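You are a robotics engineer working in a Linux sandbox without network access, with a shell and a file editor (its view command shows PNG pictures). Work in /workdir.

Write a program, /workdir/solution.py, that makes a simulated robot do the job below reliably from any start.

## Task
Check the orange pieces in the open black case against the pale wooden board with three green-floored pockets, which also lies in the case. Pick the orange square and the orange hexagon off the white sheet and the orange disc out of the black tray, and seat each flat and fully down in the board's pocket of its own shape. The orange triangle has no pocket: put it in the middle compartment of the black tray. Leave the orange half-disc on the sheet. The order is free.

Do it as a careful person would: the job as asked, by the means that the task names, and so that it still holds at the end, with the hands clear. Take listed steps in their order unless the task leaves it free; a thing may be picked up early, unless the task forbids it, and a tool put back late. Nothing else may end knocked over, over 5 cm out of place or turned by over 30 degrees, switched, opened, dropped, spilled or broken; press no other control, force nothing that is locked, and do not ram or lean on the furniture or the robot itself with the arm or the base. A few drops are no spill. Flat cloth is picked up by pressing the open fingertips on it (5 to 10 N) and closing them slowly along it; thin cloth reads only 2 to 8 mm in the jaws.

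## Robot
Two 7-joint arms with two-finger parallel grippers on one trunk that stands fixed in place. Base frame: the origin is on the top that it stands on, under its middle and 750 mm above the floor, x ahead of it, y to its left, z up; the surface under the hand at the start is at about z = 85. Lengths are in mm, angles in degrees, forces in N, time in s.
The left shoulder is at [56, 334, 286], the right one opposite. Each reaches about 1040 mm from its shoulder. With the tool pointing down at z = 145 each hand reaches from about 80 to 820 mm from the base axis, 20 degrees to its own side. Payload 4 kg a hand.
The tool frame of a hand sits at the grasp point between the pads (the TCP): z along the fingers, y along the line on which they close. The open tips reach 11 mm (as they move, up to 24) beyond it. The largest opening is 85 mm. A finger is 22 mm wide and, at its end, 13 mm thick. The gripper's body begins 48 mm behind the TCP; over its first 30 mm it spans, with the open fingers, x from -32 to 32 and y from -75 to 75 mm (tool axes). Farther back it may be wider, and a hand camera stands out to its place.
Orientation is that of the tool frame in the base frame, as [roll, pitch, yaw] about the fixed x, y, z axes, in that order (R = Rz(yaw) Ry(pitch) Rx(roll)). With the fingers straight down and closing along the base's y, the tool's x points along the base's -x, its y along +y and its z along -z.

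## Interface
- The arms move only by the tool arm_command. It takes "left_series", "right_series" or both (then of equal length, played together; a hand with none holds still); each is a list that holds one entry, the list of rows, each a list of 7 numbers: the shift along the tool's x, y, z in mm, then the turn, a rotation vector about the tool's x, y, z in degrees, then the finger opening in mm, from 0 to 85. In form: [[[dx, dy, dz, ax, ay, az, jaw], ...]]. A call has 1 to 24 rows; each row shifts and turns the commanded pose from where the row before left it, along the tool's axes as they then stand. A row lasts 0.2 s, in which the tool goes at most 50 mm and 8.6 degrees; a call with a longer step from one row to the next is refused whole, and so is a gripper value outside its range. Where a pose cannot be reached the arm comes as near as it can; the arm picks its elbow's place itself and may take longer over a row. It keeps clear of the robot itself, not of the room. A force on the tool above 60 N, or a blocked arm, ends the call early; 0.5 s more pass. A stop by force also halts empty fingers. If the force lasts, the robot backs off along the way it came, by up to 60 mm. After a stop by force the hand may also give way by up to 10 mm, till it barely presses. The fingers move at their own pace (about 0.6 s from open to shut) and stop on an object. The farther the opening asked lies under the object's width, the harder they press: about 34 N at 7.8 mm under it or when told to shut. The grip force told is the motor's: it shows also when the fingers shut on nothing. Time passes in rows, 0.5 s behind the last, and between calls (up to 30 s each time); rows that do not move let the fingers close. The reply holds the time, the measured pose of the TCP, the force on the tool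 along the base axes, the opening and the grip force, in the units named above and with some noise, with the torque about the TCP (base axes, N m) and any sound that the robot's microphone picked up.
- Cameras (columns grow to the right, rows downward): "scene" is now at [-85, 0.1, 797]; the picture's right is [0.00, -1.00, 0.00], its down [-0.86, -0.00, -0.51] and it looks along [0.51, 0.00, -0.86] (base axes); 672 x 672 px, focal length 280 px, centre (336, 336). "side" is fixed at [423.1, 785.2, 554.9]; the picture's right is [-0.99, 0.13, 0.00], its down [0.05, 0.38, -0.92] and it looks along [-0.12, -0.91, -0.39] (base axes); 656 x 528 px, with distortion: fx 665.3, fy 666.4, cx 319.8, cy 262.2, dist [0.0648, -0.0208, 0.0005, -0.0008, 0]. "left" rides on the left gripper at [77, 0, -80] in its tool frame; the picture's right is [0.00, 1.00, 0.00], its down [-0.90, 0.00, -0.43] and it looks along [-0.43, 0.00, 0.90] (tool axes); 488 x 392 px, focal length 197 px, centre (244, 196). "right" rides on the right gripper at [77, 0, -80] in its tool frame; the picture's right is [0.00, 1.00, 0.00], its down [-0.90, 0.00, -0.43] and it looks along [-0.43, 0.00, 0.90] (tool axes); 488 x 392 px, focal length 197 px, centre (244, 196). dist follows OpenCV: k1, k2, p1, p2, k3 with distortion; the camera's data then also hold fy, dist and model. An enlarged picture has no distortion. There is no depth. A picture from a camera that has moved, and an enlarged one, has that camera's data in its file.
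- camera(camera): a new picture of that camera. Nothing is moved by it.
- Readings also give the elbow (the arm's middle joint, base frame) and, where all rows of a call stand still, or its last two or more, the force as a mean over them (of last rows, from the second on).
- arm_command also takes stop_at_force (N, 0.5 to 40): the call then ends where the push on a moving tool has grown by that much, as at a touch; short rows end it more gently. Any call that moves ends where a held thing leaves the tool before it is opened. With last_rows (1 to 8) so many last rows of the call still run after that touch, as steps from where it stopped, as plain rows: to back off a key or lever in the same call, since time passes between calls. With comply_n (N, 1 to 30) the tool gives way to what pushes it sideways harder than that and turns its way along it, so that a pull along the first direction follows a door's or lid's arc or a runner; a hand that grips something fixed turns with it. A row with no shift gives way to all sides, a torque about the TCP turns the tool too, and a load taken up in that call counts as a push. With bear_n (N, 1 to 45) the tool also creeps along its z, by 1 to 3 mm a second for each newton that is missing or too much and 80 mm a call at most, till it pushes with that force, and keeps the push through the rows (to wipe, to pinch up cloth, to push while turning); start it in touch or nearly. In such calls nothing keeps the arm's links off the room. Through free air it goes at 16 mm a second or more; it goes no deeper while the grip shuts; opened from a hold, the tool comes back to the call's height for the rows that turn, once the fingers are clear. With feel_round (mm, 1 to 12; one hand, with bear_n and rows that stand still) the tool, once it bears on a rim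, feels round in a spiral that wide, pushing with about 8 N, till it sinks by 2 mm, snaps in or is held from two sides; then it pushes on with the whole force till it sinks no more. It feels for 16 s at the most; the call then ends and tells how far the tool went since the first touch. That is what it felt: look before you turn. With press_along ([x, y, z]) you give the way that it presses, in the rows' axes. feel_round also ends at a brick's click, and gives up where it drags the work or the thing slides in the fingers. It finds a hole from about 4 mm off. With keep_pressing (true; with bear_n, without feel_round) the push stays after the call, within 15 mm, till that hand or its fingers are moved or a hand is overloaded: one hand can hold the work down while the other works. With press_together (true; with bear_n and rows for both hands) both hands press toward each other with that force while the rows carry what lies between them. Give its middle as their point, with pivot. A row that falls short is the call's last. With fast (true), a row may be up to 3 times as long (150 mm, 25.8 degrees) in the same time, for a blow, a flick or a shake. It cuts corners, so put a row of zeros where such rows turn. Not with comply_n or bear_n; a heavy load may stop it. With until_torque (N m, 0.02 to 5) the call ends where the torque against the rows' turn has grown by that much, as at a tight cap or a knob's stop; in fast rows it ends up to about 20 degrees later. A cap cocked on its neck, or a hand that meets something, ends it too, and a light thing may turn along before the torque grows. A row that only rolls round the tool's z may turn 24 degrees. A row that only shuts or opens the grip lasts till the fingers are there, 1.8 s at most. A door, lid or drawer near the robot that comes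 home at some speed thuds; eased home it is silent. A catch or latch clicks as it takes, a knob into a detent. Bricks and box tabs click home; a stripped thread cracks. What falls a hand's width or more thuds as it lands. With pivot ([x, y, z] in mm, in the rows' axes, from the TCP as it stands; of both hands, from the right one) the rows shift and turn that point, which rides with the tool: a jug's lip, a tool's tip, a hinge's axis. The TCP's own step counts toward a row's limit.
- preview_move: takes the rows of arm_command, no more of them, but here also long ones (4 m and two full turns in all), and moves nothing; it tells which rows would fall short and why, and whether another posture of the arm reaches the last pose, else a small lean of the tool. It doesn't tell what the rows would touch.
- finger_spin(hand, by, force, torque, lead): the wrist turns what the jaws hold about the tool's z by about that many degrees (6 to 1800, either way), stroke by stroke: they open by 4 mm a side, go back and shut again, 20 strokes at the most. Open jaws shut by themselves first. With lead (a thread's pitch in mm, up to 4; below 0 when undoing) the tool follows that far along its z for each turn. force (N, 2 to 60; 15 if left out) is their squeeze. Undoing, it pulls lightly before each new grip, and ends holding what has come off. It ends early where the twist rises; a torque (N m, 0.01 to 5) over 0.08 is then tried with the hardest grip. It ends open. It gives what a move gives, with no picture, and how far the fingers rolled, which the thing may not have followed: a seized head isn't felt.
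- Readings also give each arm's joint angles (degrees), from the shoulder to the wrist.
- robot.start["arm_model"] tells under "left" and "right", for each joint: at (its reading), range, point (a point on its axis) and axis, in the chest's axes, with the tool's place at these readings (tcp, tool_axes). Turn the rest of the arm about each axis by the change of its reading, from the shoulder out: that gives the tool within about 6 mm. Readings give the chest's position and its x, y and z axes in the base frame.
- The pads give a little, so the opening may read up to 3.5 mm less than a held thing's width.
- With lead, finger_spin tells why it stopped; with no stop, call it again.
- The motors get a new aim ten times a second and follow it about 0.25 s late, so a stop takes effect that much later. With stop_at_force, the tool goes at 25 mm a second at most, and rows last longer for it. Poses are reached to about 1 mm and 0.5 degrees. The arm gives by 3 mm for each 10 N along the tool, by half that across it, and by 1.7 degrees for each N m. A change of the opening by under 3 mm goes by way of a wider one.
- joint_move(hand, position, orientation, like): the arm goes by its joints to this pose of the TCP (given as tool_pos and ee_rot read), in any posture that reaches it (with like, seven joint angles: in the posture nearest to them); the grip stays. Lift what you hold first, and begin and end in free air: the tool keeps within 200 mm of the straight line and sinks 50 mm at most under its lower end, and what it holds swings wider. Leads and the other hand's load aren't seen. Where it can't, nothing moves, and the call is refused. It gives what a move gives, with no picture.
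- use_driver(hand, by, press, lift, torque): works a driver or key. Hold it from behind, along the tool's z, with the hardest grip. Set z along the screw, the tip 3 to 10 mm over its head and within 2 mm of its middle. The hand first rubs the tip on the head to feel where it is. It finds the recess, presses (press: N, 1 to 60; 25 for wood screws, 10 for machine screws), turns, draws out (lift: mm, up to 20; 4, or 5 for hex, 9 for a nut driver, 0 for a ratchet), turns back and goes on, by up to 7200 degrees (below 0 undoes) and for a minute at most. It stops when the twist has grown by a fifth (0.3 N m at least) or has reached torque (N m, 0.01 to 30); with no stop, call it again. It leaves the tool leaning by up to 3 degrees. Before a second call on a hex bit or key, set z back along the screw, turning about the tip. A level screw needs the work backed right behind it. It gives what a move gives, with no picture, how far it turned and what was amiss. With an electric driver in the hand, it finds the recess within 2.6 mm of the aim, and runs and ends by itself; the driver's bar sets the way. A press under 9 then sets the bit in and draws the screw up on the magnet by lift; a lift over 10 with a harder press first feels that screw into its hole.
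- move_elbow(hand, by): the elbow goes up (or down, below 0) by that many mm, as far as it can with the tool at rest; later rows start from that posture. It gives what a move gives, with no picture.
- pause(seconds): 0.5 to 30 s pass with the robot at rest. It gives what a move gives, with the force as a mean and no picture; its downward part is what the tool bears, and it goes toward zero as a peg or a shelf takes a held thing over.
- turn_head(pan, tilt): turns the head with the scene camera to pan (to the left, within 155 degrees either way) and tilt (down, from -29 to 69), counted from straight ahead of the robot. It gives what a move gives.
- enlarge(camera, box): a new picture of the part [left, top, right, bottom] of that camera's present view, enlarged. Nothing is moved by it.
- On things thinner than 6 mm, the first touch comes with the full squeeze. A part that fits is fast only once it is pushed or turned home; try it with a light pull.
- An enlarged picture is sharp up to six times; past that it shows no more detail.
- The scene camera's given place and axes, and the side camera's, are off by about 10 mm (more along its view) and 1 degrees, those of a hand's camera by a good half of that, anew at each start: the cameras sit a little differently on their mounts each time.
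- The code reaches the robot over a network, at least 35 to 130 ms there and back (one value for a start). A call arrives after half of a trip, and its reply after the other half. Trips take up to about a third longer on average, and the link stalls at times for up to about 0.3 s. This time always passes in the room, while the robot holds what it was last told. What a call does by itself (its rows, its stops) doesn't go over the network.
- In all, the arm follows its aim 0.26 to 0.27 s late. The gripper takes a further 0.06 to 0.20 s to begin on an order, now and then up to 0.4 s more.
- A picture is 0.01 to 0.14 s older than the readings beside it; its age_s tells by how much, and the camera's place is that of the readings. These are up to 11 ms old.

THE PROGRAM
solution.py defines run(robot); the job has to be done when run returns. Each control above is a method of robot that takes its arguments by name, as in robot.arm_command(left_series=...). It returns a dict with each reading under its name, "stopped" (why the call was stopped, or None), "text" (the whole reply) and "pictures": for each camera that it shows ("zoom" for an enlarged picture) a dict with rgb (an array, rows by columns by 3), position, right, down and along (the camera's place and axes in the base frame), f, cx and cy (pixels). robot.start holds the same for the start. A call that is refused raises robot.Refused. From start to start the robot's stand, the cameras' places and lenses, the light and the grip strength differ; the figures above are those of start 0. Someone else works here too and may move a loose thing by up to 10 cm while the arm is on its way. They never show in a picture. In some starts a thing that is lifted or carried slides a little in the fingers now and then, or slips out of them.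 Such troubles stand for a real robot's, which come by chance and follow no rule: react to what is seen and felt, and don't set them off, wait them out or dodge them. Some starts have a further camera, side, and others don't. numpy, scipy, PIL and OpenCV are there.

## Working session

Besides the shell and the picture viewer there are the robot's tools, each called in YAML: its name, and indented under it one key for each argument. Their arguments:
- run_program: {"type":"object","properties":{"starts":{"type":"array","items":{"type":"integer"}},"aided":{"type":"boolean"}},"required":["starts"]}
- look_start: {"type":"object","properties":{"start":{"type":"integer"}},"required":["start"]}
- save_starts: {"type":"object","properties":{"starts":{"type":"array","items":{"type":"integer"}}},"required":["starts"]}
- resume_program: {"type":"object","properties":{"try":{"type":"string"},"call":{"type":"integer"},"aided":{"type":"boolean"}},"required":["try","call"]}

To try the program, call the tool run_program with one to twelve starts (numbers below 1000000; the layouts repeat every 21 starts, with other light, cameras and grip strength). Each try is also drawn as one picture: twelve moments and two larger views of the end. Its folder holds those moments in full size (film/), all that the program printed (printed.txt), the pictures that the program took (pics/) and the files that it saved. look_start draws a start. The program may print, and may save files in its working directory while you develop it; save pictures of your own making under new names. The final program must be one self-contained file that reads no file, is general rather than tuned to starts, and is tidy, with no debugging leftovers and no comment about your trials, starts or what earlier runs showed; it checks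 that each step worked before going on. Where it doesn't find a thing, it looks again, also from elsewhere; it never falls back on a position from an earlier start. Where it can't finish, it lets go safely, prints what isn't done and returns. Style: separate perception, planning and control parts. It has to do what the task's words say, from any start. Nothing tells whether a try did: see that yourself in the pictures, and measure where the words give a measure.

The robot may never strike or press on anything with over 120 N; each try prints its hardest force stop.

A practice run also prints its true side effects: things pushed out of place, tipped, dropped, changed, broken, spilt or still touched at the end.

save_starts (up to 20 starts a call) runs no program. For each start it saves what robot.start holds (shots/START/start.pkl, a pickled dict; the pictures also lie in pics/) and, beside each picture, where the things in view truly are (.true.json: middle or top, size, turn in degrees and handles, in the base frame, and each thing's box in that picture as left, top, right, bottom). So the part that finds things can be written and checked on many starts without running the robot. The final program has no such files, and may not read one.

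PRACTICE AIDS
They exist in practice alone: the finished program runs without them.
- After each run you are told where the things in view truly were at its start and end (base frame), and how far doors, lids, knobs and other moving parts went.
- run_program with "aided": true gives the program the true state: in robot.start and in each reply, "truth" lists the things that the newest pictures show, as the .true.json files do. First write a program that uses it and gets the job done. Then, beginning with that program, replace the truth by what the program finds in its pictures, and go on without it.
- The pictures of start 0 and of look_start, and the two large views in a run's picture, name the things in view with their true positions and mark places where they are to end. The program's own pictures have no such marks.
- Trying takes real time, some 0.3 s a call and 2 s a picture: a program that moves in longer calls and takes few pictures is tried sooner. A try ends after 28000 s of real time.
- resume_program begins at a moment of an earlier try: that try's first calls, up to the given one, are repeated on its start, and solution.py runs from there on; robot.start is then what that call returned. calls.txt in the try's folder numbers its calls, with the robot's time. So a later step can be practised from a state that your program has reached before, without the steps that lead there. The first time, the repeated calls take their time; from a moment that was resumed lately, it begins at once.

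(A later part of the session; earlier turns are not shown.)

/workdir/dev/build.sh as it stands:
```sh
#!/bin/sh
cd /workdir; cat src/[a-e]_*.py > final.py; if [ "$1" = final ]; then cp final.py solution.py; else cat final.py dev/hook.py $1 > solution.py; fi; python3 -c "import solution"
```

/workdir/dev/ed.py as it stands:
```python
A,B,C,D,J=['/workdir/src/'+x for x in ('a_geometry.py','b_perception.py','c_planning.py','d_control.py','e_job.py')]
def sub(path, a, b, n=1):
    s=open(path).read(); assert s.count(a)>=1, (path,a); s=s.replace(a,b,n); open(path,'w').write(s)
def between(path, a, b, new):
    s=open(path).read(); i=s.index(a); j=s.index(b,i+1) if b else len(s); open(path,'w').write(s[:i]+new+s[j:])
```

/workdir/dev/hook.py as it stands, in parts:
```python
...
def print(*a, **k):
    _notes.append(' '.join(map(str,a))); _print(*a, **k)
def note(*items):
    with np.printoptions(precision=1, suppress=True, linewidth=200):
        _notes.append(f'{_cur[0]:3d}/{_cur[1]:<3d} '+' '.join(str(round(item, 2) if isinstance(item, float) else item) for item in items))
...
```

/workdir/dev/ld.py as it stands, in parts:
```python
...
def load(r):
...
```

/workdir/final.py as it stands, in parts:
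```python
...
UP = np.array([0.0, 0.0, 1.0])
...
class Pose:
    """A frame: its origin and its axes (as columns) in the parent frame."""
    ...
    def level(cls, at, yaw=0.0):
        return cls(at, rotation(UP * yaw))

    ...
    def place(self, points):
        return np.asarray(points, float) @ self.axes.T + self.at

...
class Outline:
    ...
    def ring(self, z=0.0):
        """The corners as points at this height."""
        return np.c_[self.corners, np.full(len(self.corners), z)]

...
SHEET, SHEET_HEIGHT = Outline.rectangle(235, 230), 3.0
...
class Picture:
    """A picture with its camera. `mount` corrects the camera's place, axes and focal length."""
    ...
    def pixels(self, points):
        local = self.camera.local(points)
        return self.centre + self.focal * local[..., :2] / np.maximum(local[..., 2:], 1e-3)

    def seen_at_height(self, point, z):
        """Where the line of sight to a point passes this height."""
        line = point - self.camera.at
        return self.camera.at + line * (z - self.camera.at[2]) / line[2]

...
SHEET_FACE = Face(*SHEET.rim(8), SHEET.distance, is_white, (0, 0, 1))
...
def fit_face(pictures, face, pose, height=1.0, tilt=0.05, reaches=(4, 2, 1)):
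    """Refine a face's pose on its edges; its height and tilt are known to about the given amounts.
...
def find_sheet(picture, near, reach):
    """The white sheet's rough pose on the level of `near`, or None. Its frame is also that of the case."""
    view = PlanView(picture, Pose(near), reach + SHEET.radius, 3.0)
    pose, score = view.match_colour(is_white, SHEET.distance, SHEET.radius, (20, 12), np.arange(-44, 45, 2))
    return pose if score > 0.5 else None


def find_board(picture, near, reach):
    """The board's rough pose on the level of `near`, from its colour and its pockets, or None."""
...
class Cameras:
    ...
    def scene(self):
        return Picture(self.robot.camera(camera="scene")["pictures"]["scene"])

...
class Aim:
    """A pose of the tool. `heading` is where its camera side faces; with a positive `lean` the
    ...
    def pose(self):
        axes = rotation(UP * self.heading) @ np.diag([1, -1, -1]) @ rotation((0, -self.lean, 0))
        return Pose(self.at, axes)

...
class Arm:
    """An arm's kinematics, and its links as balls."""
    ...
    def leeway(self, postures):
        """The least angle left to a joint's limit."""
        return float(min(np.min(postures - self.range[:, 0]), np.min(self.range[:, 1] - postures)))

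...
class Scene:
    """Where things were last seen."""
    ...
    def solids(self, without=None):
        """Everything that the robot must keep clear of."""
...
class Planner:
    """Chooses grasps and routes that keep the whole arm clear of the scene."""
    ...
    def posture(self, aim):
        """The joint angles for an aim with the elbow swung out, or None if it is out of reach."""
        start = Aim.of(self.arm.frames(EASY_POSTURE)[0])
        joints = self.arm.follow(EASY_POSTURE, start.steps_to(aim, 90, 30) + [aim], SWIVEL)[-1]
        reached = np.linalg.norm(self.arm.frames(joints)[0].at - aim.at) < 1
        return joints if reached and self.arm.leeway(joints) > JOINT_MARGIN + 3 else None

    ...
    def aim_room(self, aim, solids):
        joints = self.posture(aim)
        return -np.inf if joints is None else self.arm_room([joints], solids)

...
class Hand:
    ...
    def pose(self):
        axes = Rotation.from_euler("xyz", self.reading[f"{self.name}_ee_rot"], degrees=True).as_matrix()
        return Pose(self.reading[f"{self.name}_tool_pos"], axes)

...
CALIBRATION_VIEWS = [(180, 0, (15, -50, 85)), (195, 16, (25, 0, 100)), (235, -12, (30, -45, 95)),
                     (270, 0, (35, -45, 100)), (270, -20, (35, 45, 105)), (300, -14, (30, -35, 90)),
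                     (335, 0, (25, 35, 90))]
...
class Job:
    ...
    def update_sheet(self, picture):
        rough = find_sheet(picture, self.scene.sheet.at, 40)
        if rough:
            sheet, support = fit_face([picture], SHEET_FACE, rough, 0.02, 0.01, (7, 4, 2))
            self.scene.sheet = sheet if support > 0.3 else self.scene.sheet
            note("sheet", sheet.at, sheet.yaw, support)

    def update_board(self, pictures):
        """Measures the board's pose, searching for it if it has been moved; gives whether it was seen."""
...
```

View /workdir/runs/011_start1/film.png

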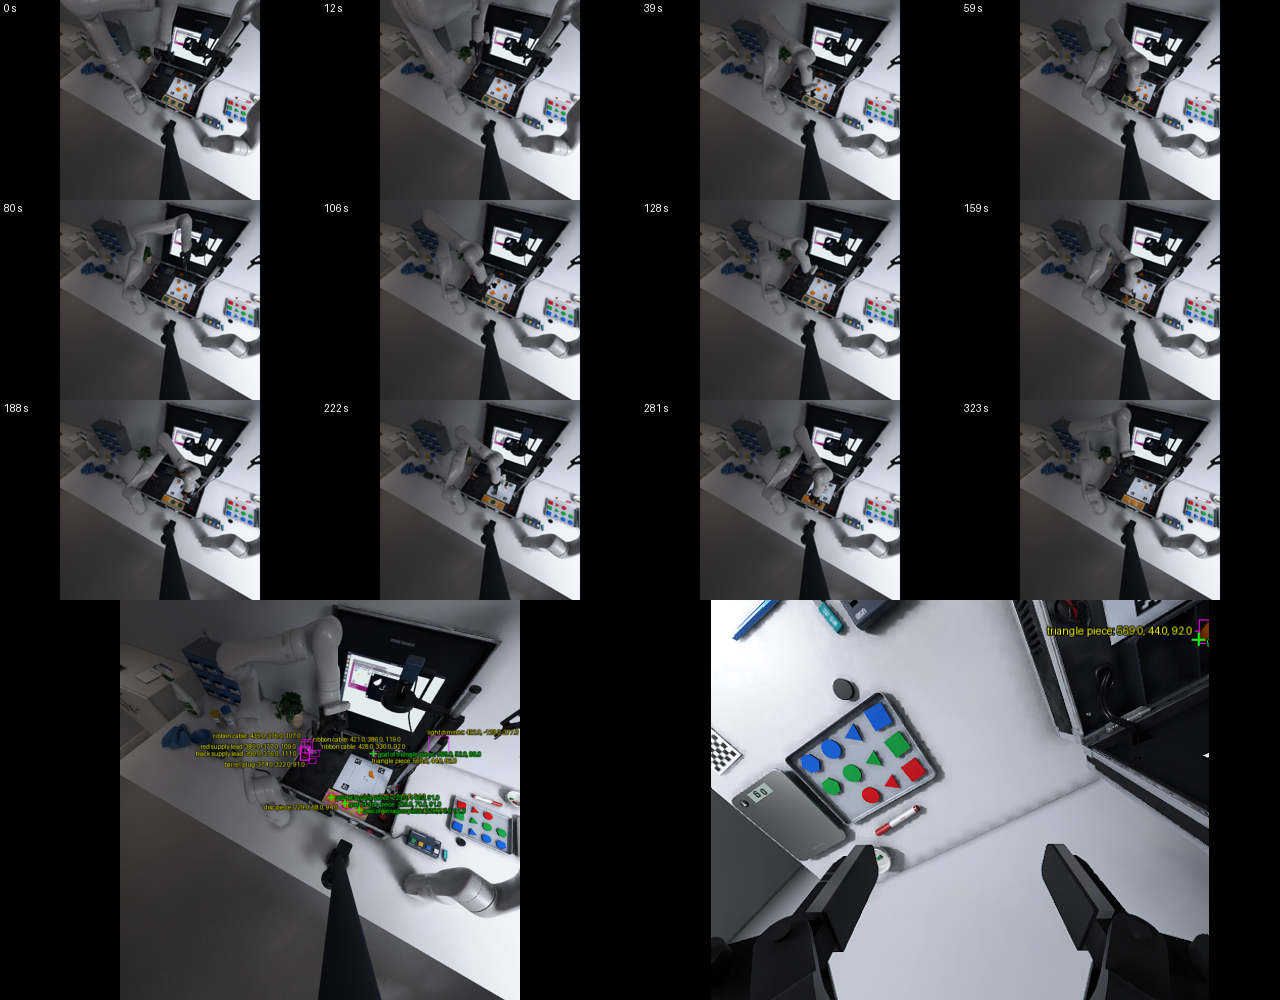

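```bash
cd /workdir/dev && cat > t16.py <<'EOF'
from ld import *
ims=[]
for r in ('011_start1','009_start5','011_start3','011_start4','011_start7'):
    d=pickle.load(open(f'/workdir/runs/{r}/out.pkl','rb'))
    P=Picture(d['pics'][0]); ahead=P.seen_at_height(P.camera.place(UP),94.7)
    b=find_board(P,ahead,400); sh=find_sheet(P,b.at-UP*6.7,250)
    Q=Picture(d['pics'][1]); ro=find_sheet(Q,sh.at,40)
    print(r,b.at,sh.at,sh.yaw,ro.at,ro.yaw,[ (lambda f:(f[0].at,round(f[0].yaw,1),round(f[1],2)))(fit_face([Q],SHEET_FACE,ro,h,t,re)) for h,t,re in ((.02,.01,(7,4,2)),(8,1,(12,7,4,2)))])
    im=d['pics'][1]['rgb'].copy(); cv2.polylines(im,[np.int32(Q.pixels(ro.place(SHEET.ring())))],True,(255,0,0)); ims.append(im)
    arm=Arm(d['start'],'left'); sc=Scene(sh,b); pl=Planner(arm,sc)
    for h,l,t in CALIBRATION_VIEWS:
        aim=Aim(b.at-Aim(np.zeros(3),h,l).pose.place(t),h,l); print('   ',h,l,round(pl.aim_room(aim,sc.solids()),1) if pl.posture(aim) is not None else None,end='')
    print()
cv2.imwrite('../m1.png',np.vstack([np.hstack(ims[i:i+2]) for i in (0,2)])[...,::-1])
EOF
python3 t16.py
```

```text
011_start1 [226.38  65.51  94.7 ] [394.38  44.51  88.  ] 0.0 [409.38  44.51  88.  ] 0.0 [(array([409.38,  44.51,  88.  ]), 0.0, 0.0), (array([405.72,  46.1 ,  96.8 ]), 0.5, 0.99)]
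    180 0 45.5    195 16 27.6    235 -12 50.6    270 0 58.4    270 -20 60.0    300 -14 None    335 0 45.3
009_start5 [220.33  17.54  94.7 ] [382.33  -3.46  88.  ] -2.0 [403.33   2.54  88.  ] 0.0 [(array([403.33,   2.54,  88.  ]), 0.0, 0.0), (array([398.68,   4.59,  95.4 ]), 0.2, 0.98)]
    180 0 41.6    195 16 29.1    235 -12 47.4    270 0 51.8    270 -20 60.0    300 -14 60.0    335 0 40.8
011_start3 [294.08  17.84  94.7 ] [471.08  -3.16  88.  ] 0.0 [447.08  -0.16  88.  ] 0.0 [(array([446.4 ,  -1.71,  88.  ]), -0.6, 0.95), (array([446.55,  -0.85,  89.65]), -0.6, 0.99)]
    180 0 60.0    195 16 60.0    235 -12 57.5    270 0 60.0    270 -20 60.0    300 -14 60.0    335 0 60.0
011_start4 [227.99  74.16  94.7 ] [395.99  59.16  88.  ] 0.0 [398.99  50.16  88.  ] 0.0 [(array([398.73,  49.93,  88.  ]), 0.0, 0.93), (array([398.82,  49.57,  87.68]), 0.0, 0.99)]
    180 0 46.1    195 16 21.2    235 -12 48.5    270 0 53.0    270 -20 60.0    300 -14 None    335 0 45.7
011_start7 [231.15  65.89  94.7 ] [399.15  44.89  88.  ] 0.0 [402.15  44.89  88.  ] 0.0 [(array([402.15,  44.89,  88.  ]), 0.0, 0.0), (array([399.16,  46.59,  96.64]), 0.2, 1.0)]
    180 0 46.2    195 16 30.5    235 -12 50.6    270 0 60.0    270 -20 60.0    300 -14 None    335 0 46.3
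```

View /workdir/m1.png

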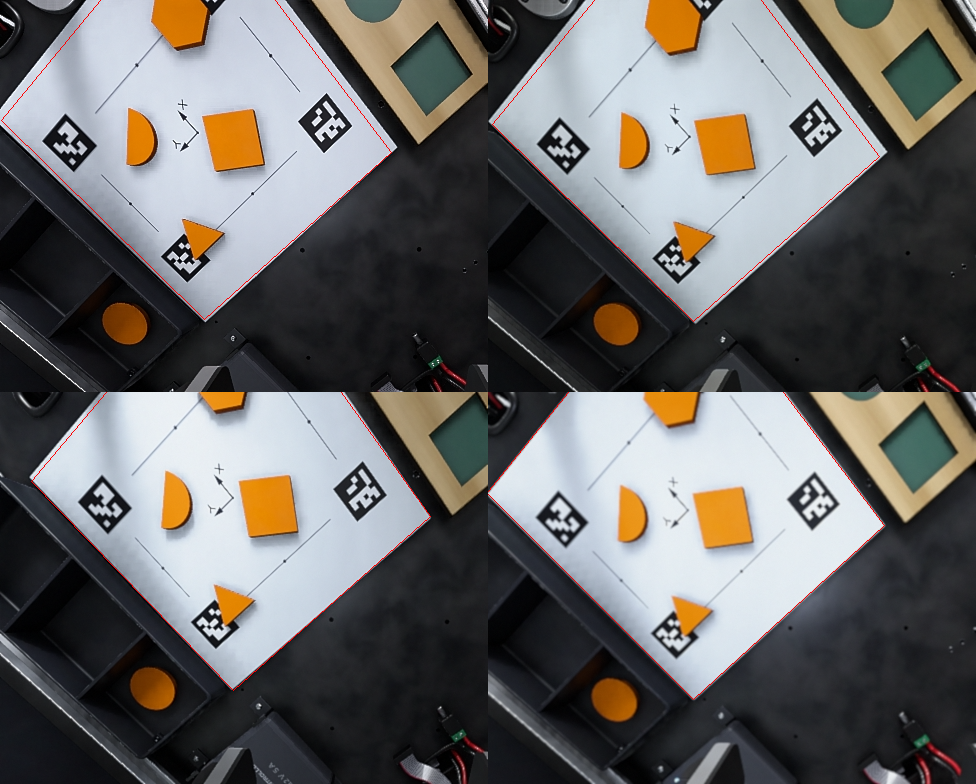

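```bash
cd /workdir/dev && cat > t17.py <<'EOF'
from ld import *
st=pickle.load(open('../shots/0/start.pkl','rb')); arm=Arm(st,'left')
V=[(180, 0, (15, -50, 85)),(180,12,(25,-20,95)),(180,-15,(25,0,95)), (195, 16, (25, 0, 100)),(200,10,(25,0,100)),(215,12,(25,0,100)), (235, -12, (30, -45, 95)),(235,-26,(30,-30,100)),(250,12,(30,0,95)),
 (270, 0, (35, -45, 100)),(270,12,(30,0,100)),(270,16,(30,30,100)), (270, -20, (35, 45, 105)),(270,-28,(35,45,105)), (300, -14, (30, -35, 90)),(300,-14,(30,20,95)),(300,-20,(30,0,100)),(305,12,(30,0,95)),(335, 0, (25, 35, 90)),(335,14,(25,20,95)),(340,-15,(25,20,95))]
for h,l,t in V:
    out=[]
    for S in ((450,0),(400,50),(400,0)):
        b=Pose.level((S[0]-171,S[1]+20,94.7)); sc=Scene(Pose.level((*S,88)),b); pl=Planner(arm,sc)
        aim=Aim(b.at-Aim(np.zeros(3),h,l).pose.place(t),h,l); q=pl.posture(aim)
        out.append(q is not None and (round(pl.aim_room(aim,sc.solids())),round(arm.leeway(q))))
    print(h,l,t,out)
EOF
python3 t17.py
```

```text
180 0 (15, -50, 85) [(54, 26), (49, 20), (48, 26)]
180 12 (25, -20, 95) [(60, 19), (60, 19), (60, 18)]
180 -15 (25, 0, 95) [(-60, 25), (-60, 29), (-60, 29)]
195 16 (25, 0, 100) [(60, 12), (27, 13), (35, 11)]
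200 10 (25, 0, 100) [(53, 16), (33, 18), (36, 16)]
215 12 (25, 0, 100) [(47, 13), (24, 15), (28, 13)]
235 -12 (30, -45, 95) [(51, 25), (51, 14), (51, 19)]
235 -26 (30, -30, 100) [(60, 26), (60, 15), (60, 18)]
250 12 (30, 0, 95) [(30, 12), (9, 15), (12, 13)]
270 0 (35, -45, 100) [(60, 26), (58, 19), (58, 25)]
270 12 (30, 0, 100) [(27, 12), (11, 16), (14, 14)]
270 16 (30, 30, 100) [False, (-9, 11), False]
270 -20 (35, 45, 105) [(60, 21), (60, 11), (60, 14)]
270 -28 (35, 45, 105) [(60, 15), False, False]
300 -14 (30, -35, 90) [(60, 15), False, (60, 12)]
300 -14 (30, 20, 95) [(60, 16), False, (60, 11)]
300 -20 (30, 0, 100) [False, False, False]
305 12 (30, 0, 95) [(16, 17), (-2, 21), (0, 19)]
335 0 (25, 35, 90) [(59, 26), (49, 19), (47, 26)]
335 14 (25, 20, 95) [(-12, 21), (-12, 25), (-12, 24)]
340 -15 (25, 20, 95) [(60, 17), False, (60, 15)]
```

```bash
cd /workdir && python3 - <<'EOF'
import sys; sys.path.insert(0,'/workdir/dev')
from ed import *
between(J,'CALIBRATION_VIEWS =','SURVEY_VIEWS =','''CALIBRATION_VIEWS = [(180, 0, (15, -50, 85)), (180, 12, (25, -20, 95)), (235, -26, (30, -30, 100)),
                     (270, 0, (35, -45, 100)), (270, -20, (35, 45, 105)), (300, -8, (30, -35, 90)),
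                     (335, 0, (25, 35, 90)), (345, -8, (25, -25, 95))]
''')
between(J,'    def update_sheet(','    def update_board(','''    def update_sheet(self, picture):
        rough = find_sheet(picture, self.scene.sheet.at, 40)
        if rough:
            sheet, support = fit_face([picture], SHEET_FACE, rough, 8, 0.5, (12, 7, 4, 2))
            if support > 0.5:
                self.scene.sheet = Pose.level([*sheet.at[:2], rough.at[2]], sheet.yaw)
            note("sheet", sheet.at, sheet.yaw, support)

''')
EOF
dev/build.sh
```

```text
(no output)
```

run_program:
  starts: [6,8,9,10,11,12,13,14]
  aided: true

```text
start 6: the program ran to its end; ended at 259 s after 154 calls; force stops 0; side effects: none; picture: runs/012_start6/film.png
truly, at the start (base frame, mm): triangle piece middle [510.0, 55.0, 91.0], turned -90.0 degrees; sorting tray middle compartment top [618.0, 2.0, 88.0], turned -90.0 degrees; square piece middle [431.0, 25.0, 91.0], turned -123.0 degrees; shape board square pocket top [279.0, 90.0, 91.0], turned -90.0 degrees; disc piece middle [621.0, 69.0, 92.0], turned -90.0 degrees; shape board disc pocket top [279.0, 20.0, 91.0], turned -90.0 degrees; hexagon piece middle [399.0, -60.0, 91.0], turned -90.0 degrees; shape board hexagon pocket top [279.0, -50.0, 91.0], turned -90.0 degrees; light dimmer middle [472.0, -173.0, 377.0], turned to 0.0 degrees (shut 0.0, open 50.0); dimmer knob middle [489.0, -177.0, 377.0], turned to 180.0 degrees (shut 0.0, open 270.0); focus ring middle [450.0, 0.0, 526.0], turned to 0.0 degrees (shut -60.0, open 60.0); barrel plug middle [424.0, 272.0, 91.0], turned -93.0 degrees; stop button rim middle [289.0, -146.0, 104.0], turned to -0.0 degrees (shut 0.0, open 50.0); emergency stop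 button middle [289.0, -146.0, 104.0], slid to -0.0 (shut 0.0, open 4.0); black supply lead middle [440.0, 326.0, 111.0]; red supply lead middle [435.0, 327.0, 109.0]
truly, at the end (base frame, mm): triangle piece middle [622.0, -5.0, 92.0], turned -59.0 degrees; sorting tray middle compartment top [618.0, 2.0, 88.0], turned -90.0 degrees; square piece middle [280.0, 91.0, 94.0], turned 180.0 degrees; shape board square pocket top [279.0, 90.0, 91.0], turned -90.0 degrees; disc piece middle [280.0, 19.0, 94.0], turned -32.0 degrees; shape board disc pocket top [279.0, 20.0, 91.0], turned -90.0 degrees; hexagon piece middle [279.0, -50.0, 94.0], turned -90.0 degrees; shape board hexagon pocket top [279.0, -50.0, 91.0], turned -90.0 degrees; barrel plug middle [424.0, 272.0, 91.0], turned -93.0 degrees; ribbon cable middle [478.0, 280.0, 92.0], turned to 0.0 degrees (shut -70.0, open 70.0); black supply lead middle [440.0, 326.0, 111.0]; red supply lead middle [435.0, 327.0, 109.0]; ribbon cable middle [471.0, 336.0, 119.0], turned to 0.0 degrees (shut -70.0, open 70.0); ribbon cable middle [486.0, 326.0, 107.0], turned to -0.0 degrees (shut -70.0, open 70.0); ribbon cable middle [500.0, 371.0, 121.0], turned to 0.0 degrees (shut -70.0, open 70.0); white sheet middle [449.0, 0.0, 87.0], turned -90.0 degrees
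truly, parts that move: light dimmer turns from 0 (shut) to 50 (open) degrees: 0 at the start, 0 to 0 on the way, 0 at the end; dimmer knob turns from 0 (shut) to 270 (open) degrees: 180 at the start, 180 to 180 on the way, 180 at the end; focus ring turns from -60 (shut) to 60 (open) degrees: 0 at the start, 0 to 0 on the way, 0 at the end; stop button rim turns from 0 (shut) to 50 (open) degrees: -0 at the start, -0 to -0 on the way, -0 at the end; emergency stop button slides from 0 (shut) to 4 (open) mm: -0 at the start, -0 to -0 on the way, -0 at the end; ribbon cable turns from -70 (shut) to 70 (open) degrees: 0 at the start, 0 to 0 on the way, 0 at the end; ribbon cable turns from -70 (shut) to 70 (open) degrees: 0 at the start, 0 to 0 on the way, 0 at the end; ribbon cable turns from -70 (shut) to 70 (open) degrees: -0 at the start, -0 to -0 on the way, -0 at the end
Done: all four pieces are in place.
cpu 42 time 258.7 calls 154 pics 41

start 8: the program ran to its end; ended at 252 s after 148 calls; force stops 0; side effects: none; picture: runs/012_start8/film.png
truly, at the start (base frame, mm): triangle piece middle [460.0, 55.0, 91.0], turned -90.0 degrees; sorting tray middle compartment top [568.0, 2.0, 88.0], turned -90.0 degrees; square piece middle [381.0, 25.0, 91.0], turned -123.0 degrees; shape board square pocket top [229.0, 90.0, 91.0], turned -90.0 degrees; disc piece middle [571.0, 69.0, 92.0], turned -90.0 degrees; shape board disc pocket top [229.0, 20.0, 91.0], turned -90.0 degrees; hexagon piece middle [349.0, -60.0, 91.0], turned -90.0 degrees; shape board hexagon pocket top [229.0, -50.0, 91.0], turned -90.0 degrees; dimmer knob middle [439.0, -177.0, 377.0], turned to 180.0 degrees (shut 0.0, open 270.0); light dimmer middle [422.0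, -173.0, 377.0], turned to 0.0 degrees (shut 0.0, open 50.0); black thumb screw middle [378.0, -149.0, 104.0], turned to -0.0 degrees (shut 0.0, open 180.0); focus ring middle [400.0, 0.0, 526.0], turned to 0.0 degrees (shut -60.0, open 60.0); ribbon cable middle [421.0, 336.0, 119.0], turned to 0.0 degrees (shut -70.0, open 70.0); black supply lead middle [390.0, 326.0, 111.0]; black sorting tray middle [568.0, 2.0, 101.0], turned -90.0 degrees; ribbon cable middle [428.0, 280.0, 92.0], turned to 0.0 degrees (shut -70.0, open 70.0)
truly, at the end (base frame, mm): triangle piece middle [569.0, -4.0, 92.0], turned -87.0 degrees; sorting tray middle compartment top [568.0, 2.0, 88.0], turned -90.0 degrees; square piece middle [229.0, 90.0, 94.0], turned 180.0 degrees; shape board square pocket top [229.0, 90.0, 91.0], turned -90.0 degrees; disc piece middle [230.0, 20.0, 94.0], turned -31.0 degrees; shape board disc pocket top [229.0, 20.0, 91.0], turned -90.0 degrees; hexagon piece middle [230.0, -51.0, 94.0], turned -90.0 degrees; shape board hexagon pocket top [229.0, -50.0, 91.0], turned -90.0 degrees; barrel plug middle [374.0, 272.0, 91.0], turned -93.0 degrees; ribbon cable middle [428.0, 280.0, 92.0], turned to 0.0 degrees (shut -70.0, open 70.0); black supply lead middle [390.0, 326.0, 111.0]; red supply lead middle [385.0, 327.0, 109.0]; ribbon cable middle [421.0, 336.0, 119.0], turned to 0.0 degrees (shut -70.0, open 70.0); ribbon cable middle [436.0, 326.0, 107.0], turned to -0.0 degrees (shut -70.0, open 70.0); dimmer knob middle [439.0, -177.0, 377.0], turned to 180.0 degrees (shut 0.0, open 270.0); light dimmer middle [422.0, -173.0, 377.0], turned to 0.0 degrees (shut 0.0, open 50.0)
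truly, parts that move: dimmer knob turns from 0 (shut) to 270 (open) degrees: 180 at the start, 180 to 180 on the way, 180 at the end; light dimmer turns from 0 (shut) to 50 (open) degrees: 0 at the start, 0 to 0 on the way, 0 at the end; black thumb screw turns from 0 (shut) to 180 (open) degrees: -0 at the start, -0 to -0 on the way, -0 at the end; focus ring turns from -60 (shut) to 60 (open) degrees: 0 at the start, 0 to 0 on the way, 0 at the end; ribbon cable turns from -70 (shut) to 70 (open) degrees: 0 at the start, 0 to 0 on the way, 0 at the end; ribbon cable turns from -70 (shut) to 70 (open) degrees: 0 at the start, 0 to 0 on the way, 0 at the end; ribbon cable turns from -70 (shut) to 70 (open) degrees: -0 at the start, -0 to -0 on the way, -0 at the end; ribbon cable turns from -70 (shut) to 70 (open) degrees: 0 at the start, 0 to 0 on the way, 0 at the end
Done: all four pieces are in place.
cpu 42 time 252.4 calls 148 pics 43

start 9: the program ran to its end; ended at 251 s after 152 calls; force stops 0; side effects: none; picture: runs/012_start9/film.png
truly, at the start (base frame, mm): triangle piece middle [510.0, 55.0, 91.0], turned -90.0 degrees; sorting tray middle compartment top [618.0, 2.0, 88.0], turned -90.0 degrees; square piece middle [431.0, 25.0, 91.0], turned -123.0 degrees; shape board square pocket top [279.0, 90.0, 91.0], turned -90.0 degrees; disc piece middle [621.0, 69.0, 92.0], turned -90.0 degrees; shape board disc pocket top [279.0, 20.0, 91.0], turned -90.0 degrees; hexagon piece middle [399.0, -60.0, 91.0], turned -90.0 degrees; shape board hexagon pocket top [279.0, -50.0, 91.0], turned -90.0 degrees; light dimmer middle [472.0, -173.0, 377.0], turned to 0.0 degrees (shut 0.0, open 50.0); focus ring middle [450.0,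 0.0, 526.0], turned to 0.0 degrees (shut -60.0, open 60.0); barrel plug middle [424.0, 272.0, 91.0], turned -93.0 degrees; black supply lead middle [440.0, 326.0, 111.0]; red supply lead middle [435.0, 327.0, 109.0]; ribbon cable middle [478.0, 280.0, 92.0], turned to 0.0 degrees (shut -70.0, open 70.0); ribbon cable middle [471.0, 336.0, 119.0], turned to 0.0 degrees (shut -70.0, open 70.0); ribbon cable middle [486.0, 326.0, 107.0], turned to -0.0 degrees (shut -70.0, open 70.0)
truly, at the end (base frame, mm): triangle piece middle [617.0, -3.0, 92.0], turned -89.0 degrees; sorting tray middle compartment top [618.0, 2.0, 88.0], turned -90.0 degrees; square piece middle [279.0, 90.0, 94.0], turned 180.0 degrees; shape board square pocket top [279.0, 90.0, 91.0], turned -90.0 degrees; disc piece middle [279.0, 21.0, 94.0], turned -32.0 degrees; shape board disc pocket top [278.0, 20.0, 91.0], turned -90.0 degrees; hexagon piece middle [279.0, -50.0, 94.0], turned -91.0 degrees; shape board hexagon pocket top [278.0, -50.0, 91.0], turned -90.0 degrees; barrel plug middle [424.0, 272.0, 91.0], turned -93.0 degrees; ribbon cable middle [478.0, 280.0, 92.0], turned to 0.0 degrees (shut -70.0, open 70.0); black supply lead middle [440.0, 326.0, 111.0]; red supply lead middle [435.0, 327.0, 109.0]; ribbon cable middle [471.0, 336.0, 119.0], turned to 0.0 degrees (shut -70.0, open 70.0); ribbon cable middle [486.0, 326.0, 107.0], turned to -0.0 degrees (shut -70.0, open 70.0); ribbon cable middle [500.0, 371.0, 121.0], turned to 0.0 degrees (shut -70.0, open 70.0); light dimmer middle [472.0, -173.0, 377.0], turned to 0.0 degrees (shut 0.0, open 50.0)
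truly, parts that move: light dimmer turns from 0 (shut) to 50 (open) degrees: 0 at the start, 0 to 0 on the way, 0 at the end; focus ring turns from -60 (shut) to 60 (open) degrees: 0 at the start, 0 to 0 on the way, 0 at the end; ribbon cable turns from -70 (shut) to 70 (open) degrees: 0 at the start, 0 to 0 on the way, 0 at the end; ribbon cable turns from -70 (shut) to 70 (open) degrees: 0 at the start, 0 to 0 on the way, 0 at the end; ribbon cable turns from -70 (shut) to 70 (open) degrees: -0 at the start, -0 to -0 on the way, -0 at the end; ribbon cable turns from -70 (shut) to 70 (open) degrees: 0 at the start, 0 to 0 on the way, 0 at the end; carrying handle turns from 0 (shut) to 90 (open) degrees: -0 at the start, -0 to -0 on the way, -0 at the end; right latch lever turns from 0 (shut) to 110 (open) degrees: -0 at the start, -0 to -0 on the way, -0 at the end
Done: all four pieces are in place.
cpu 41 time 251.3 calls 152 pics 41

start 10: the program ran to its end; ended at 274 s after 162 calls; force stops 0; side effects: none; picture: runs/012_start10/film.png
truly, at the start (base frame, mm): triangle piece middle [460.0, 105.0, 91.0], turned -90.0 degrees; sorting tray middle compartment top [568.0, 52.0, 88.0], turned -90.0 degrees; square piece middle [381.0, 75.0, 91.0], turned -123.0 degrees; shape board square pocket top [229.0, 140.0, 91.0], turned -90.0 degrees; disc piece middle [571.0, 119.0, 92.0], turned -90.0 degrees; shape board disc pocket top [229.0, 70.0, 91.0], turned -90.0 degrees; hexagon piece middle [349.0, -10.0, 91.0], turned -90.0 degrees; shape board hexagon pocket top [229.0, 0.0, 91.0], turned -90.0 degrees; dimmer knob middle [439.0, -127.0, 377.0], turned to 180.0 degrees (shut 0.0, open 270.0); light dimmer middle [422.0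, -123.0, 377.0], turned to 0.0 degrees (shut 0.0, open 50.0); ribbon cable middle [421.0, 386.0, 119.0], turned to 0.0 degrees (shut -70.0, open 70.0); ribbon cable middle [436.0, 376.0, 107.0], turned to -0.0 degrees (shut -70.0, open 70.0); black supply lead middle [390.0, 376.0, 111.0]; ribbon cable middle [450.0, 421.0, 121.0], turned to 0.0 degrees (shut -70.0, open 70.0); ribbon cable middle [428.0, 330.0, 92.0], turned to 0.0 degrees (shut -70.0, open 70.0); red supply lead middle [385.0, 377.0, 109.0]
truly, at the end (base frame, mm): triangle piece middle [570.0, 47.0, 92.0], turned -57.0 degrees; sorting tray middle compartment top [568.0, 52.0, 88.0], turned -90.0 degrees; square piece middle [230.0, 146.0, 94.0], turned 180.0 degrees; shape board square pocket top [230.0, 144.0, 91.0], turned -90.0 degrees; disc piece middle [229.0, 73.0, 94.0], turned -153.0 degrees; shape board disc pocket top [230.0, 74.0, 91.0], turned -90.0 degrees; hexagon piece middle [231.0, 3.0, 94.0], turned -90.0 degrees; shape board hexagon pocket top [229.0, 4.0, 91.0], turned -90.0 degrees; barrel plug middle [374.0, 322.0, 91.0], turned -93.0 degrees; ribbon cable middle [428.0, 330.0, 92.0], turned to 0.0 degrees (shut -70.0, open 70.0); dimmer knob middle [439.0, -127.0, 377.0], turned to 180.0 degrees (shut 0.0, open 270.0); black supply lead middle [390.0, 376.0, 111.0]; light dimmer middle [422.0, -123.0, 377.0], turned to 0.0 degrees (shut 0.0, open 50.0); red supply lead middle [385.0, 377.0, 109.0]; ribbon cable middle [421.0, 386.0, 119.0], turned to 0.0 degrees (shut -70.0, open 70.0); ribbon cable middle [436.0, 376.0, 107.0], turned to -0.0 degrees (shut -70.0, open 70.0)
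truly, parts that move: dimmer knob turns from 0 (shut) to 270 (open) degrees: 180 at the start, 180 to 180 on the way, 180 at the end; light dimmer turns from 0 (shut) to 50 (open) degrees: 0 at the start, 0 to 0 on the way, 0 at the end; ribbon cable turns from -70 (shut) to 70 (open) degrees: 0 at the start, 0 to 0 on the way, 0 at the end; ribbon cable turns from -70 (shut) to 70 (open) degrees: -0 at the start, -0 to -0 on the way, -0 at the end; ribbon cable turns from -70 (shut) to 70 (open) degrees: 0 at the start, 0 to 0 on the way, 0 at the end; ribbon cable turns from -70 (shut) to 70 (open) degrees: 0 at the start, 0 to 0 on the way, 0 at the end; carrying handle turns from 0 (shut) to 90 (open) degrees: -0 at the start, -0 to -0 on the way, -0 at the end; right latch lever turns from 0 (shut) to 110 (open) degrees: -0 at the start, -0 to -0 on the way, -0 at the end
Looking again: the square is not in the hand.
Done: all four pieces are in place.
cpu 46 time 273.6 calls 162 pics 41

start 11: the program ran to its end; ended at 310 s after 181 calls; force stops 0; side effects: none; picture: runs/012_start11/film.png
truly, at the start (base frame, mm): triangle piece middle [460.0, 55.0, 91.0], turned -90.0 degrees; sorting tray middle compartment top [568.0, 2.0, 88.0], turned -90.0 degrees; square piece middle [381.0, 25.0, 91.0], turned -123.0 degrees; shape board square pocket top [229.0, 90.0, 91.0], turned -90.0 degrees; disc piece middle [571.0, 69.0, 92.0], turned -90.0 degrees; shape board disc pocket top [229.0, 20.0, 91.0], turned -90.0 degrees; hexagon piece middle [349.0, -60.0, 91.0], turned -90.0 degrees; shape board hexagon pocket top [229.0, -50.0, 91.0], turned -90.0 degrees; dimmer knob middle [439.0, -177.0, 377.0], turned to 180.0 degrees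 (shut 0.0, open 270.0); light dimmer middle [422.0, -173.0, 377.0], turned to 0.0 degrees (shut 0.0, open 50.0); ribbon cable middle [421.0, 336.0, 119.0], turned to 0.0 degrees (shut -70.0, open 70.0); ribbon cable middle [450.0, 371.0, 121.0], turned to 0.0 degrees (shut -70.0, open 70.0); ribbon cable middle [436.0, 326.0, 107.0], turned to -0.0 degrees (shut -70.0, open 70.0); black supply lead middle [390.0, 326.0, 111.0]; red supply lead middle [385.0, 327.0, 109.0]; ribbon cable middle [428.0, 280.0, 92.0], turned to 0.0 degrees (shut -70.0, open 70.0)
truly, at the end (base frame, mm): triangle piece middle [567.0, -3.0, 92.0], turned -89.0 degrees; sorting tray middle compartment top [568.0, 2.0, 88.0], turned -90.0 degrees; square piece middle [230.0, 90.0, 94.0], turned 90.0 degrees; shape board square pocket top [229.0, 90.0, 91.0], turned -90.0 degrees; disc piece middle [229.0, 20.0, 94.0], turned -33.0 degrees; shape board disc pocket top [229.0, 20.0, 91.0], turned -90.0 degrees; hexagon piece middle [229.0, -49.0, 94.0], turned -90.0 degrees; shape board hexagon pocket top [229.0, -50.0, 91.0], turned -90.0 degrees; barrel plug middle [374.0, 272.0, 91.0], turned -93.0 degrees; ribbon cable middle [428.0, 280.0, 92.0], turned to 0.0 degrees (shut -70.0, open 70.0); black supply lead middle [390.0, 326.0, 111.0]; red supply lead middle [385.0, 327.0, 109.0]; ribbon cable middle [421.0, 336.0, 119.0], turned to 0.0 degrees (shut -70.0, open 70.0); ribbon cable middle [436.0, 326.0, 107.0], turned to -0.0 degrees (shut -70.0, open 70.0); dimmer knob middle [439.0, -177.0, 377.0], turned to 180.0 degrees (shut 0.0, open 270.0); light dimmer middle [422.0, -173.0, 377.0], turned to 0.0 degrees (shut 0.0, open 50.0)
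truly, parts that move: dimmer knob turns from 0 (shut) to 270 (open) degrees: 180 at the start, 180 to 180 on the way, 180 at the end; light dimmer turns from 0 (shut) to 50 (open) degrees: 0 at the start, 0 to 0 on the way, 0 at the end; ribbon cable turns from -70 (shut) to 70 (open) degrees: 0 at the start, 0 to 0 on the way, 0 at the end; ribbon cable turns from -70 (shut) to 70 (open) degrees: 0 at the start, 0 to 0 on the way, 0 at the end; ribbon cable turns from -70 (shut) to 70 (open) degrees: -0 at the start, -0 to -0 on the way, -0 at the end; ribbon cable turns from -70 (shut) to 70 (open) degrees: 0 at the start, 0 to 0 on the way, 0 at the end; carrying handle turns from 0 (shut) to 90 (open) degrees: -0 at the start, -0 to -0 on the way, -0 at the end; left latch lever turns from 0 (shut) to 110 (open) degrees: -0 at the start, -0 to -0 on the way, -0 at the end
Looking again: the left arm was stopped: stopped in row 11 (left hand): the held thing left the tool; the commanded pose is now the measured one.
Done: all four pieces are in place.
cpu 48 time 310.2 calls 181 pics 49

start 12: the program ran to its end; ended at 281 s after 175 calls; force stops 0; side effects: none; picture: runs/012_start12/film.png
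truly, at the start (base frame, mm): triangle piece middle [510.0, 55.0, 91.0], turned -90.0 degrees; sorting tray middle compartment top [618.0, 2.0, 88.0], turned -90.0 degrees; square piece middle [431.0, 25.0, 91.0], turned -123.0 degrees; shape board square pocket top [279.0, 90.0, 91.0], turned -90.0 degrees; disc piece middle [621.0, 69.0, 92.0], turned -90.0 degrees; shape board disc pocket top [279.0, 20.0, 91.0], turned -90.0 degrees; hexagon piece middle [399.0, -60.0, 91.0], turned -90.0 degrees; shape board hexagon pocket top [279.0, -50.0, 91.0], turned -90.0 degrees; light dimmer middle [472.0, -173.0, 377.0], turned to 0.0 degrees (shut 0.0, open 50.0); focus ring middle [450.0, 0.0, 526.0], turned to 0.0 degrees (shut -60.0, open 60.0); barrel plug middle [424.0, 272.0, 91.0], turned -93.0 degrees; black supply lead middle [440.0, 326.0, 111.0]; red supply lead middle [435.0, 327.0, 109.0]; ribbon cable middle [478.0, 280.0, 92.0], turned to 0.0 degrees (shut -70.0, open 70.0); ribbon cable middle [471.0, 336.0, 119.0], turned to 0.0 degrees (shut -70.0, open 70.0); ribbon cable middle [486.0, 326.0, 107.0], turned to -0.0 degrees (shut -70.0, open 70.0)
truly, at the end (base frame, mm): triangle piece middle [618.0, -3.0, 92.0], turned -56.0 degrees; sorting tray middle compartment top [618.0, 2.0, 88.0], turned -90.0 degrees; square piece middle [280.0, 91.0, 94.0], turned 180.0 degrees; shape board square pocket top [279.0, 90.0, 91.0], turned -90.0 degrees; disc piece middle [280.0, 20.0, 94.0], turned -31.0 degrees; shape board disc pocket top [279.0, 20.0, 91.0], turned -90.0 degrees; hexagon piece middle [278.0, -50.0, 94.0], turned -90.0 degrees; shape board hexagon pocket top [279.0, -50.0, 91.0], turned -90.0 degrees; barrel plug middle [424.0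, 272.0, 91.0], turned -93.0 degrees; ribbon cable middle [478.0, 280.0, 92.0], turned to 0.0 degrees (shut -70.0, open 70.0); black supply lead middle [440.0, 326.0, 111.0]; red supply lead middle [435.0, 327.0, 109.0]; ribbon cable middle [471.0, 336.0, 119.0], turned to 0.0 degrees (shut -70.0, open 70.0); ribbon cable middle [486.0, 326.0, 107.0], turned to -0.0 degrees (shut -70.0, open 70.0); ribbon cable middle [500.0, 371.0, 121.0], turned to 0.0 degrees (shut -70.0, open 70.0); light dimmer middle [472.0, -173.0, 377.0], turned to 0.0 degrees (shut 0.0, open 50.0)
truly, parts that move: light dimmer turns from 0 (shut) to 50 (open) degrees: 0 at the start, 0 to 0 on the way, 0 at the end; focus ring turns from -60 (shut) to 60 (open) degrees: 0 at the start, 0 to 0 on the way, 0 at the end; ribbon cable turns from -70 (shut) to 70 (open) degrees: 0 at the start, 0 to 0 on the way, 0 at the end; ribbon cable turns from -70 (shut) to 70 (open) degrees: 0 at the start, 0 to 0 on the way, 0 at the end; ribbon cable turns from -70 (shut) to 70 (open) degrees: -0 at the start, -0 to -0 on the way, -0 at the end; ribbon cable turns from -70 (shut) to 70 (open) degrees: 0 at the start, 0 to 0 on the way, 0 at the end; carrying handle turns from 0 (shut) to 90 (open) degrees: -0 at the start, -0 to -0 on the way, -0 at the end; right latch lever turns from 0 (shut) to 110 (open) degrees: -0 at the start, -0 to -0 on the way, -0 at the end
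Done: all four pieces are in place.
cpu 46 time 280.9 calls 175 pics 44

start 13: the program ran to its end; ended at 317 s after 181 calls; force stops 0; side effects: none; picture: runs/012_start13/film.png
truly, at the start (base frame, mm): triangle piece middle [460.0, 105.0, 91.0], turned -90.0 degrees; sorting tray middle compartment top [568.0, 52.0, 88.0], turned -90.0 degrees; square piece middle [381.0, 75.0, 91.0], turned -123.0 degrees; shape board square pocket top [229.0, 140.0, 91.0], turned -90.0 degrees; disc piece middle [571.0, 119.0, 92.0], turned -90.0 degrees; shape board disc pocket top [229.0, 70.0, 91.0], turned -90.0 degrees; hexagon piece middle [349.0, -10.0, 91.0], turned -90.0 degrees; shape board hexagon pocket top [229.0, 0.0, 91.0], turned -90.0 degrees; dimmer knob middle [439.0, -127.0, 377.0], turned to 180.0 degrees (shut 0.0, open 270.0); light dimmer middle [422.0, -123.0, 377.0], turned to 0.0 degrees (shut 0.0, open 50.0); black sorting tray middle [568.0, 52.0, 101.0], turned -90.0 degrees; semicircle piece middle [437.0, 26.0, 91.0], turned 37.0 degrees; black thumb screw middle [378.0, -99.0, 104.0], turned to -0.0 degrees (shut 0.0, open 180.0); focus ring middle [400.0, 50.0, 526.0], turned to 0.0 degrees (shut -60.0, open 60.0); case monitor middle [708.0, 126.0, 318.0], turned to -0.0 degrees (shut 0.0, open 24.0); white sheet middle [400.0, 50.0, 87.0], turned -90.0 degrees
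truly, at the end (base frame, mm): triangle piece middle [569.0, 47.0, 92.0], turned -58.0 degrees; sorting tray middle compartment top [568.0, 52.0, 88.0], turned -90.0 degrees; square piece middle [228.0, 141.0, 94.0], turned 180.0 degrees; shape board square pocket top [229.0, 140.0, 91.0], turned -90.0 degrees; disc piece middle [227.0, 69.0, 94.0], turned -151.0 degrees; shape board disc pocket top [229.0, 70.0, 91.0], turned -90.0 degrees; hexagon piece middle [229.0, 0.0, 94.0], turned -29.0 degrees; shape board hexagon pocket top [228.0, 0.0, 91.0], turned -90.0 degrees; barrel plug middle [374.0, 322.0, 91.0], turned -93.0 degrees; ribbon cable middle [428.0, 330.0, 92.0], turned to 0.0 degrees (shut -70.0, open 70.0); black supply lead middle [390.0, 376.0, 111.0]; red supply lead middle [385.0, 377.0, 109.0]; ribbon cable middle [421.0, 386.0, 119.0], turned to 0.0 degrees (shut -70.0, open 70.0); dimmer knob middle [439.0, -127.0, 377.0], turned to 180.0 degrees (shut 0.0, open 270.0); ribbon cable middle [436.0, 376.0, 107.0], turned to -0.0 degrees (shut -70.0, open 70.0); light dimmer middle [422.0, -123.0, 377.0], turned to 0.0 degrees (shut 0.0, open 50.0)
truly, parts that move: dimmer knob turns from 0 (shut) to 270 (open) degrees: 180 at the start, 180 to 180 on the way, 180 at the end; light dimmer turns from 0 (shut) to 50 (open) degrees: 0 at the start, 0 to 0 on the way, 0 at the end; black thumb screw turns from 0 (shut) to 180 (open) degrees: -0 at the start, -0 to -0 on the way, -0 at the end; focus ring turns from -60 (shut) to 60 (open) degrees: 0 at the start, 0 to 0 on the way, 0 at the end; case monitor turns from 0 (shut) to 24 (open) degrees: -0 at the start, -0 to -0 on the way, -0 at the end; ribbon cable turns from -70 (shut) to 70 (open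) degrees: 0 at the start, 0 to 0 on the way, 0 at the end; ribbon cable turns from -70 (shut) to 70 (open) degrees: 0 at the start, 0 to 0 on the way, 0 at the end; ribbon cable turns from -70 (shut) to 70 (open) degrees: -0 at the start, -0 to -0 on the way, -0 at the end
Looking again: the hexagon is not where it was expected.
Done: all four pieces are in place.
cpu 50 time 317.2 calls 181 pics 46

start 14: the program ran to its end; ended at 307 s after 188 calls; force stops 0; side effects: none; picture: runs/012_start14/film.png
truly, at the start (base frame, mm): triangle piece middle [460.0, 55.0, 91.0], turned -90.0 degrees; sorting tray middle compartment top [568.0, 2.0, 88.0], turned -90.0 degrees; square piece middle [381.0, 25.0, 91.0], turned -123.0 degrees; shape board square pocket top [229.0, 90.0, 91.0], turned -90.0 degrees; disc piece middle [571.0, 69.0, 92.0], turned -90.0 degrees; shape board disc pocket top [229.0, 20.0, 91.0], turned -90.0 degrees; hexagon piece middle [349.0, -60.0, 91.0], turned -90.0 degrees; shape board hexagon pocket top [229.0, -50.0, 91.0], turned -90.0 degrees; dimmer knob middle [439.0, -177.0, 377.0], turned to 180.0 degrees (shut 0.0, open 270.0); light dimmer middle [422.0, -173.0, 377.0], turned to 0.0 degrees (shut 0.0, open 50.0); focus ring middle [400.0, 0.0, 526.0], turned to 0.0 degrees (shut -60.0, open 60.0); ribbon cable middle [421.0, 336.0, 119.0], turned to 0.0 degrees (shut -70.0, open 70.0); black supply lead middle [390.0, 326.0, 111.0]; red supply lead middle [385.0, 327.0, 109.0]; ribbon cable middle [428.0, 280.0, 92.0], turned to 0.0 degrees (shut -70.0, open 70.0); ribbon cable middle [436.0, 326.0, 107.0], turned to -0.0 degrees (shut -70.0, open 70.0)
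truly, at the end (base frame, mm): triangle piece middle [566.0, -4.0, 92.0], turned -89.0 degrees; sorting tray middle compartment top [568.0, 2.0, 88.0], turned -90.0 degrees; square piece middle [230.0, 89.0, 94.0], turned 180.0 degrees; shape board square pocket top [229.0, 90.0, 91.0], turned -90.0 degrees; disc piece middle [230.0, 19.0, 94.0], turned -32.0 degrees; shape board disc pocket top [229.0, 20.0, 91.0], turned -90.0 degrees; hexagon piece middle [228.0, -51.0, 94.0], turned -30.0 degrees; shape board hexagon pocket top [229.0, -50.0, 91.0], turned -90.0 degrees; barrel plug middle [374.0, 272.0, 91.0], turned -93.0 degrees; ribbon cable middle [428.0, 280.0, 92.0], turned to 0.0 degrees (shut -70.0, open 70.0); black supply lead middle [390.0, 326.0, 111.0]; red supply lead middle [385.0, 327.0, 109.0]; ribbon cable middle [421.0, 336.0, 119.0], turned to 0.0 degrees (shut -70.0, open 70.0); ribbon cable middle [436.0, 326.0, 107.0], turned to -0.0 degrees (shut -70.0, open 70.0); light dimmer middle [422.0, -173.0, 377.0], turned to 0.0 degrees (shut 0.0, open 50.0); ribbon cable middle [450.0, 371.0, 121.0], turned to 0.0 degrees (shut -70.0, open 70.0)
truly, parts that move: dimmer knob turns from 0 (shut) to 270 (open) degrees: 180 at the start, 180 to 180 on the way, 180 at the end; light dimmer turns from 0 (shut) to 50 (open) degrees: 0 at the start, 0 to 0 on the way, 0 at the end; focus ring turns from -60 (shut) to 60 (open) degrees: 0 at the start, 0 to 0 on the way, 0 at the end; ribbon cable turns from -70 (shut) to 70 (open) degrees: 0 at the start, 0 to 0 on the way, 0 at the end; ribbon cable turns from -70 (shut) to 70 (open) degrees: 0 at the start, 0 to 0 on the way, 0 at the end; ribbon cable turns from -70 (shut) to 70 (open) degrees: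 -0 at the start, -0 to -0 on the way, -0 at the end; carrying handle turns from 0 (shut) to 90 (open) degrees: -0 at the start, -0 to -0 on the way, -0 at the end; right latch lever turns from 0 (shut) to 110 (open) degrees: -0 at the start, -0 to -0 on the way, -0 at the end
Looking again: the hexagon is not where it was expected.
Done: all four pieces are in place.
cpu 51 time 307.4 calls 188 pics 49
```

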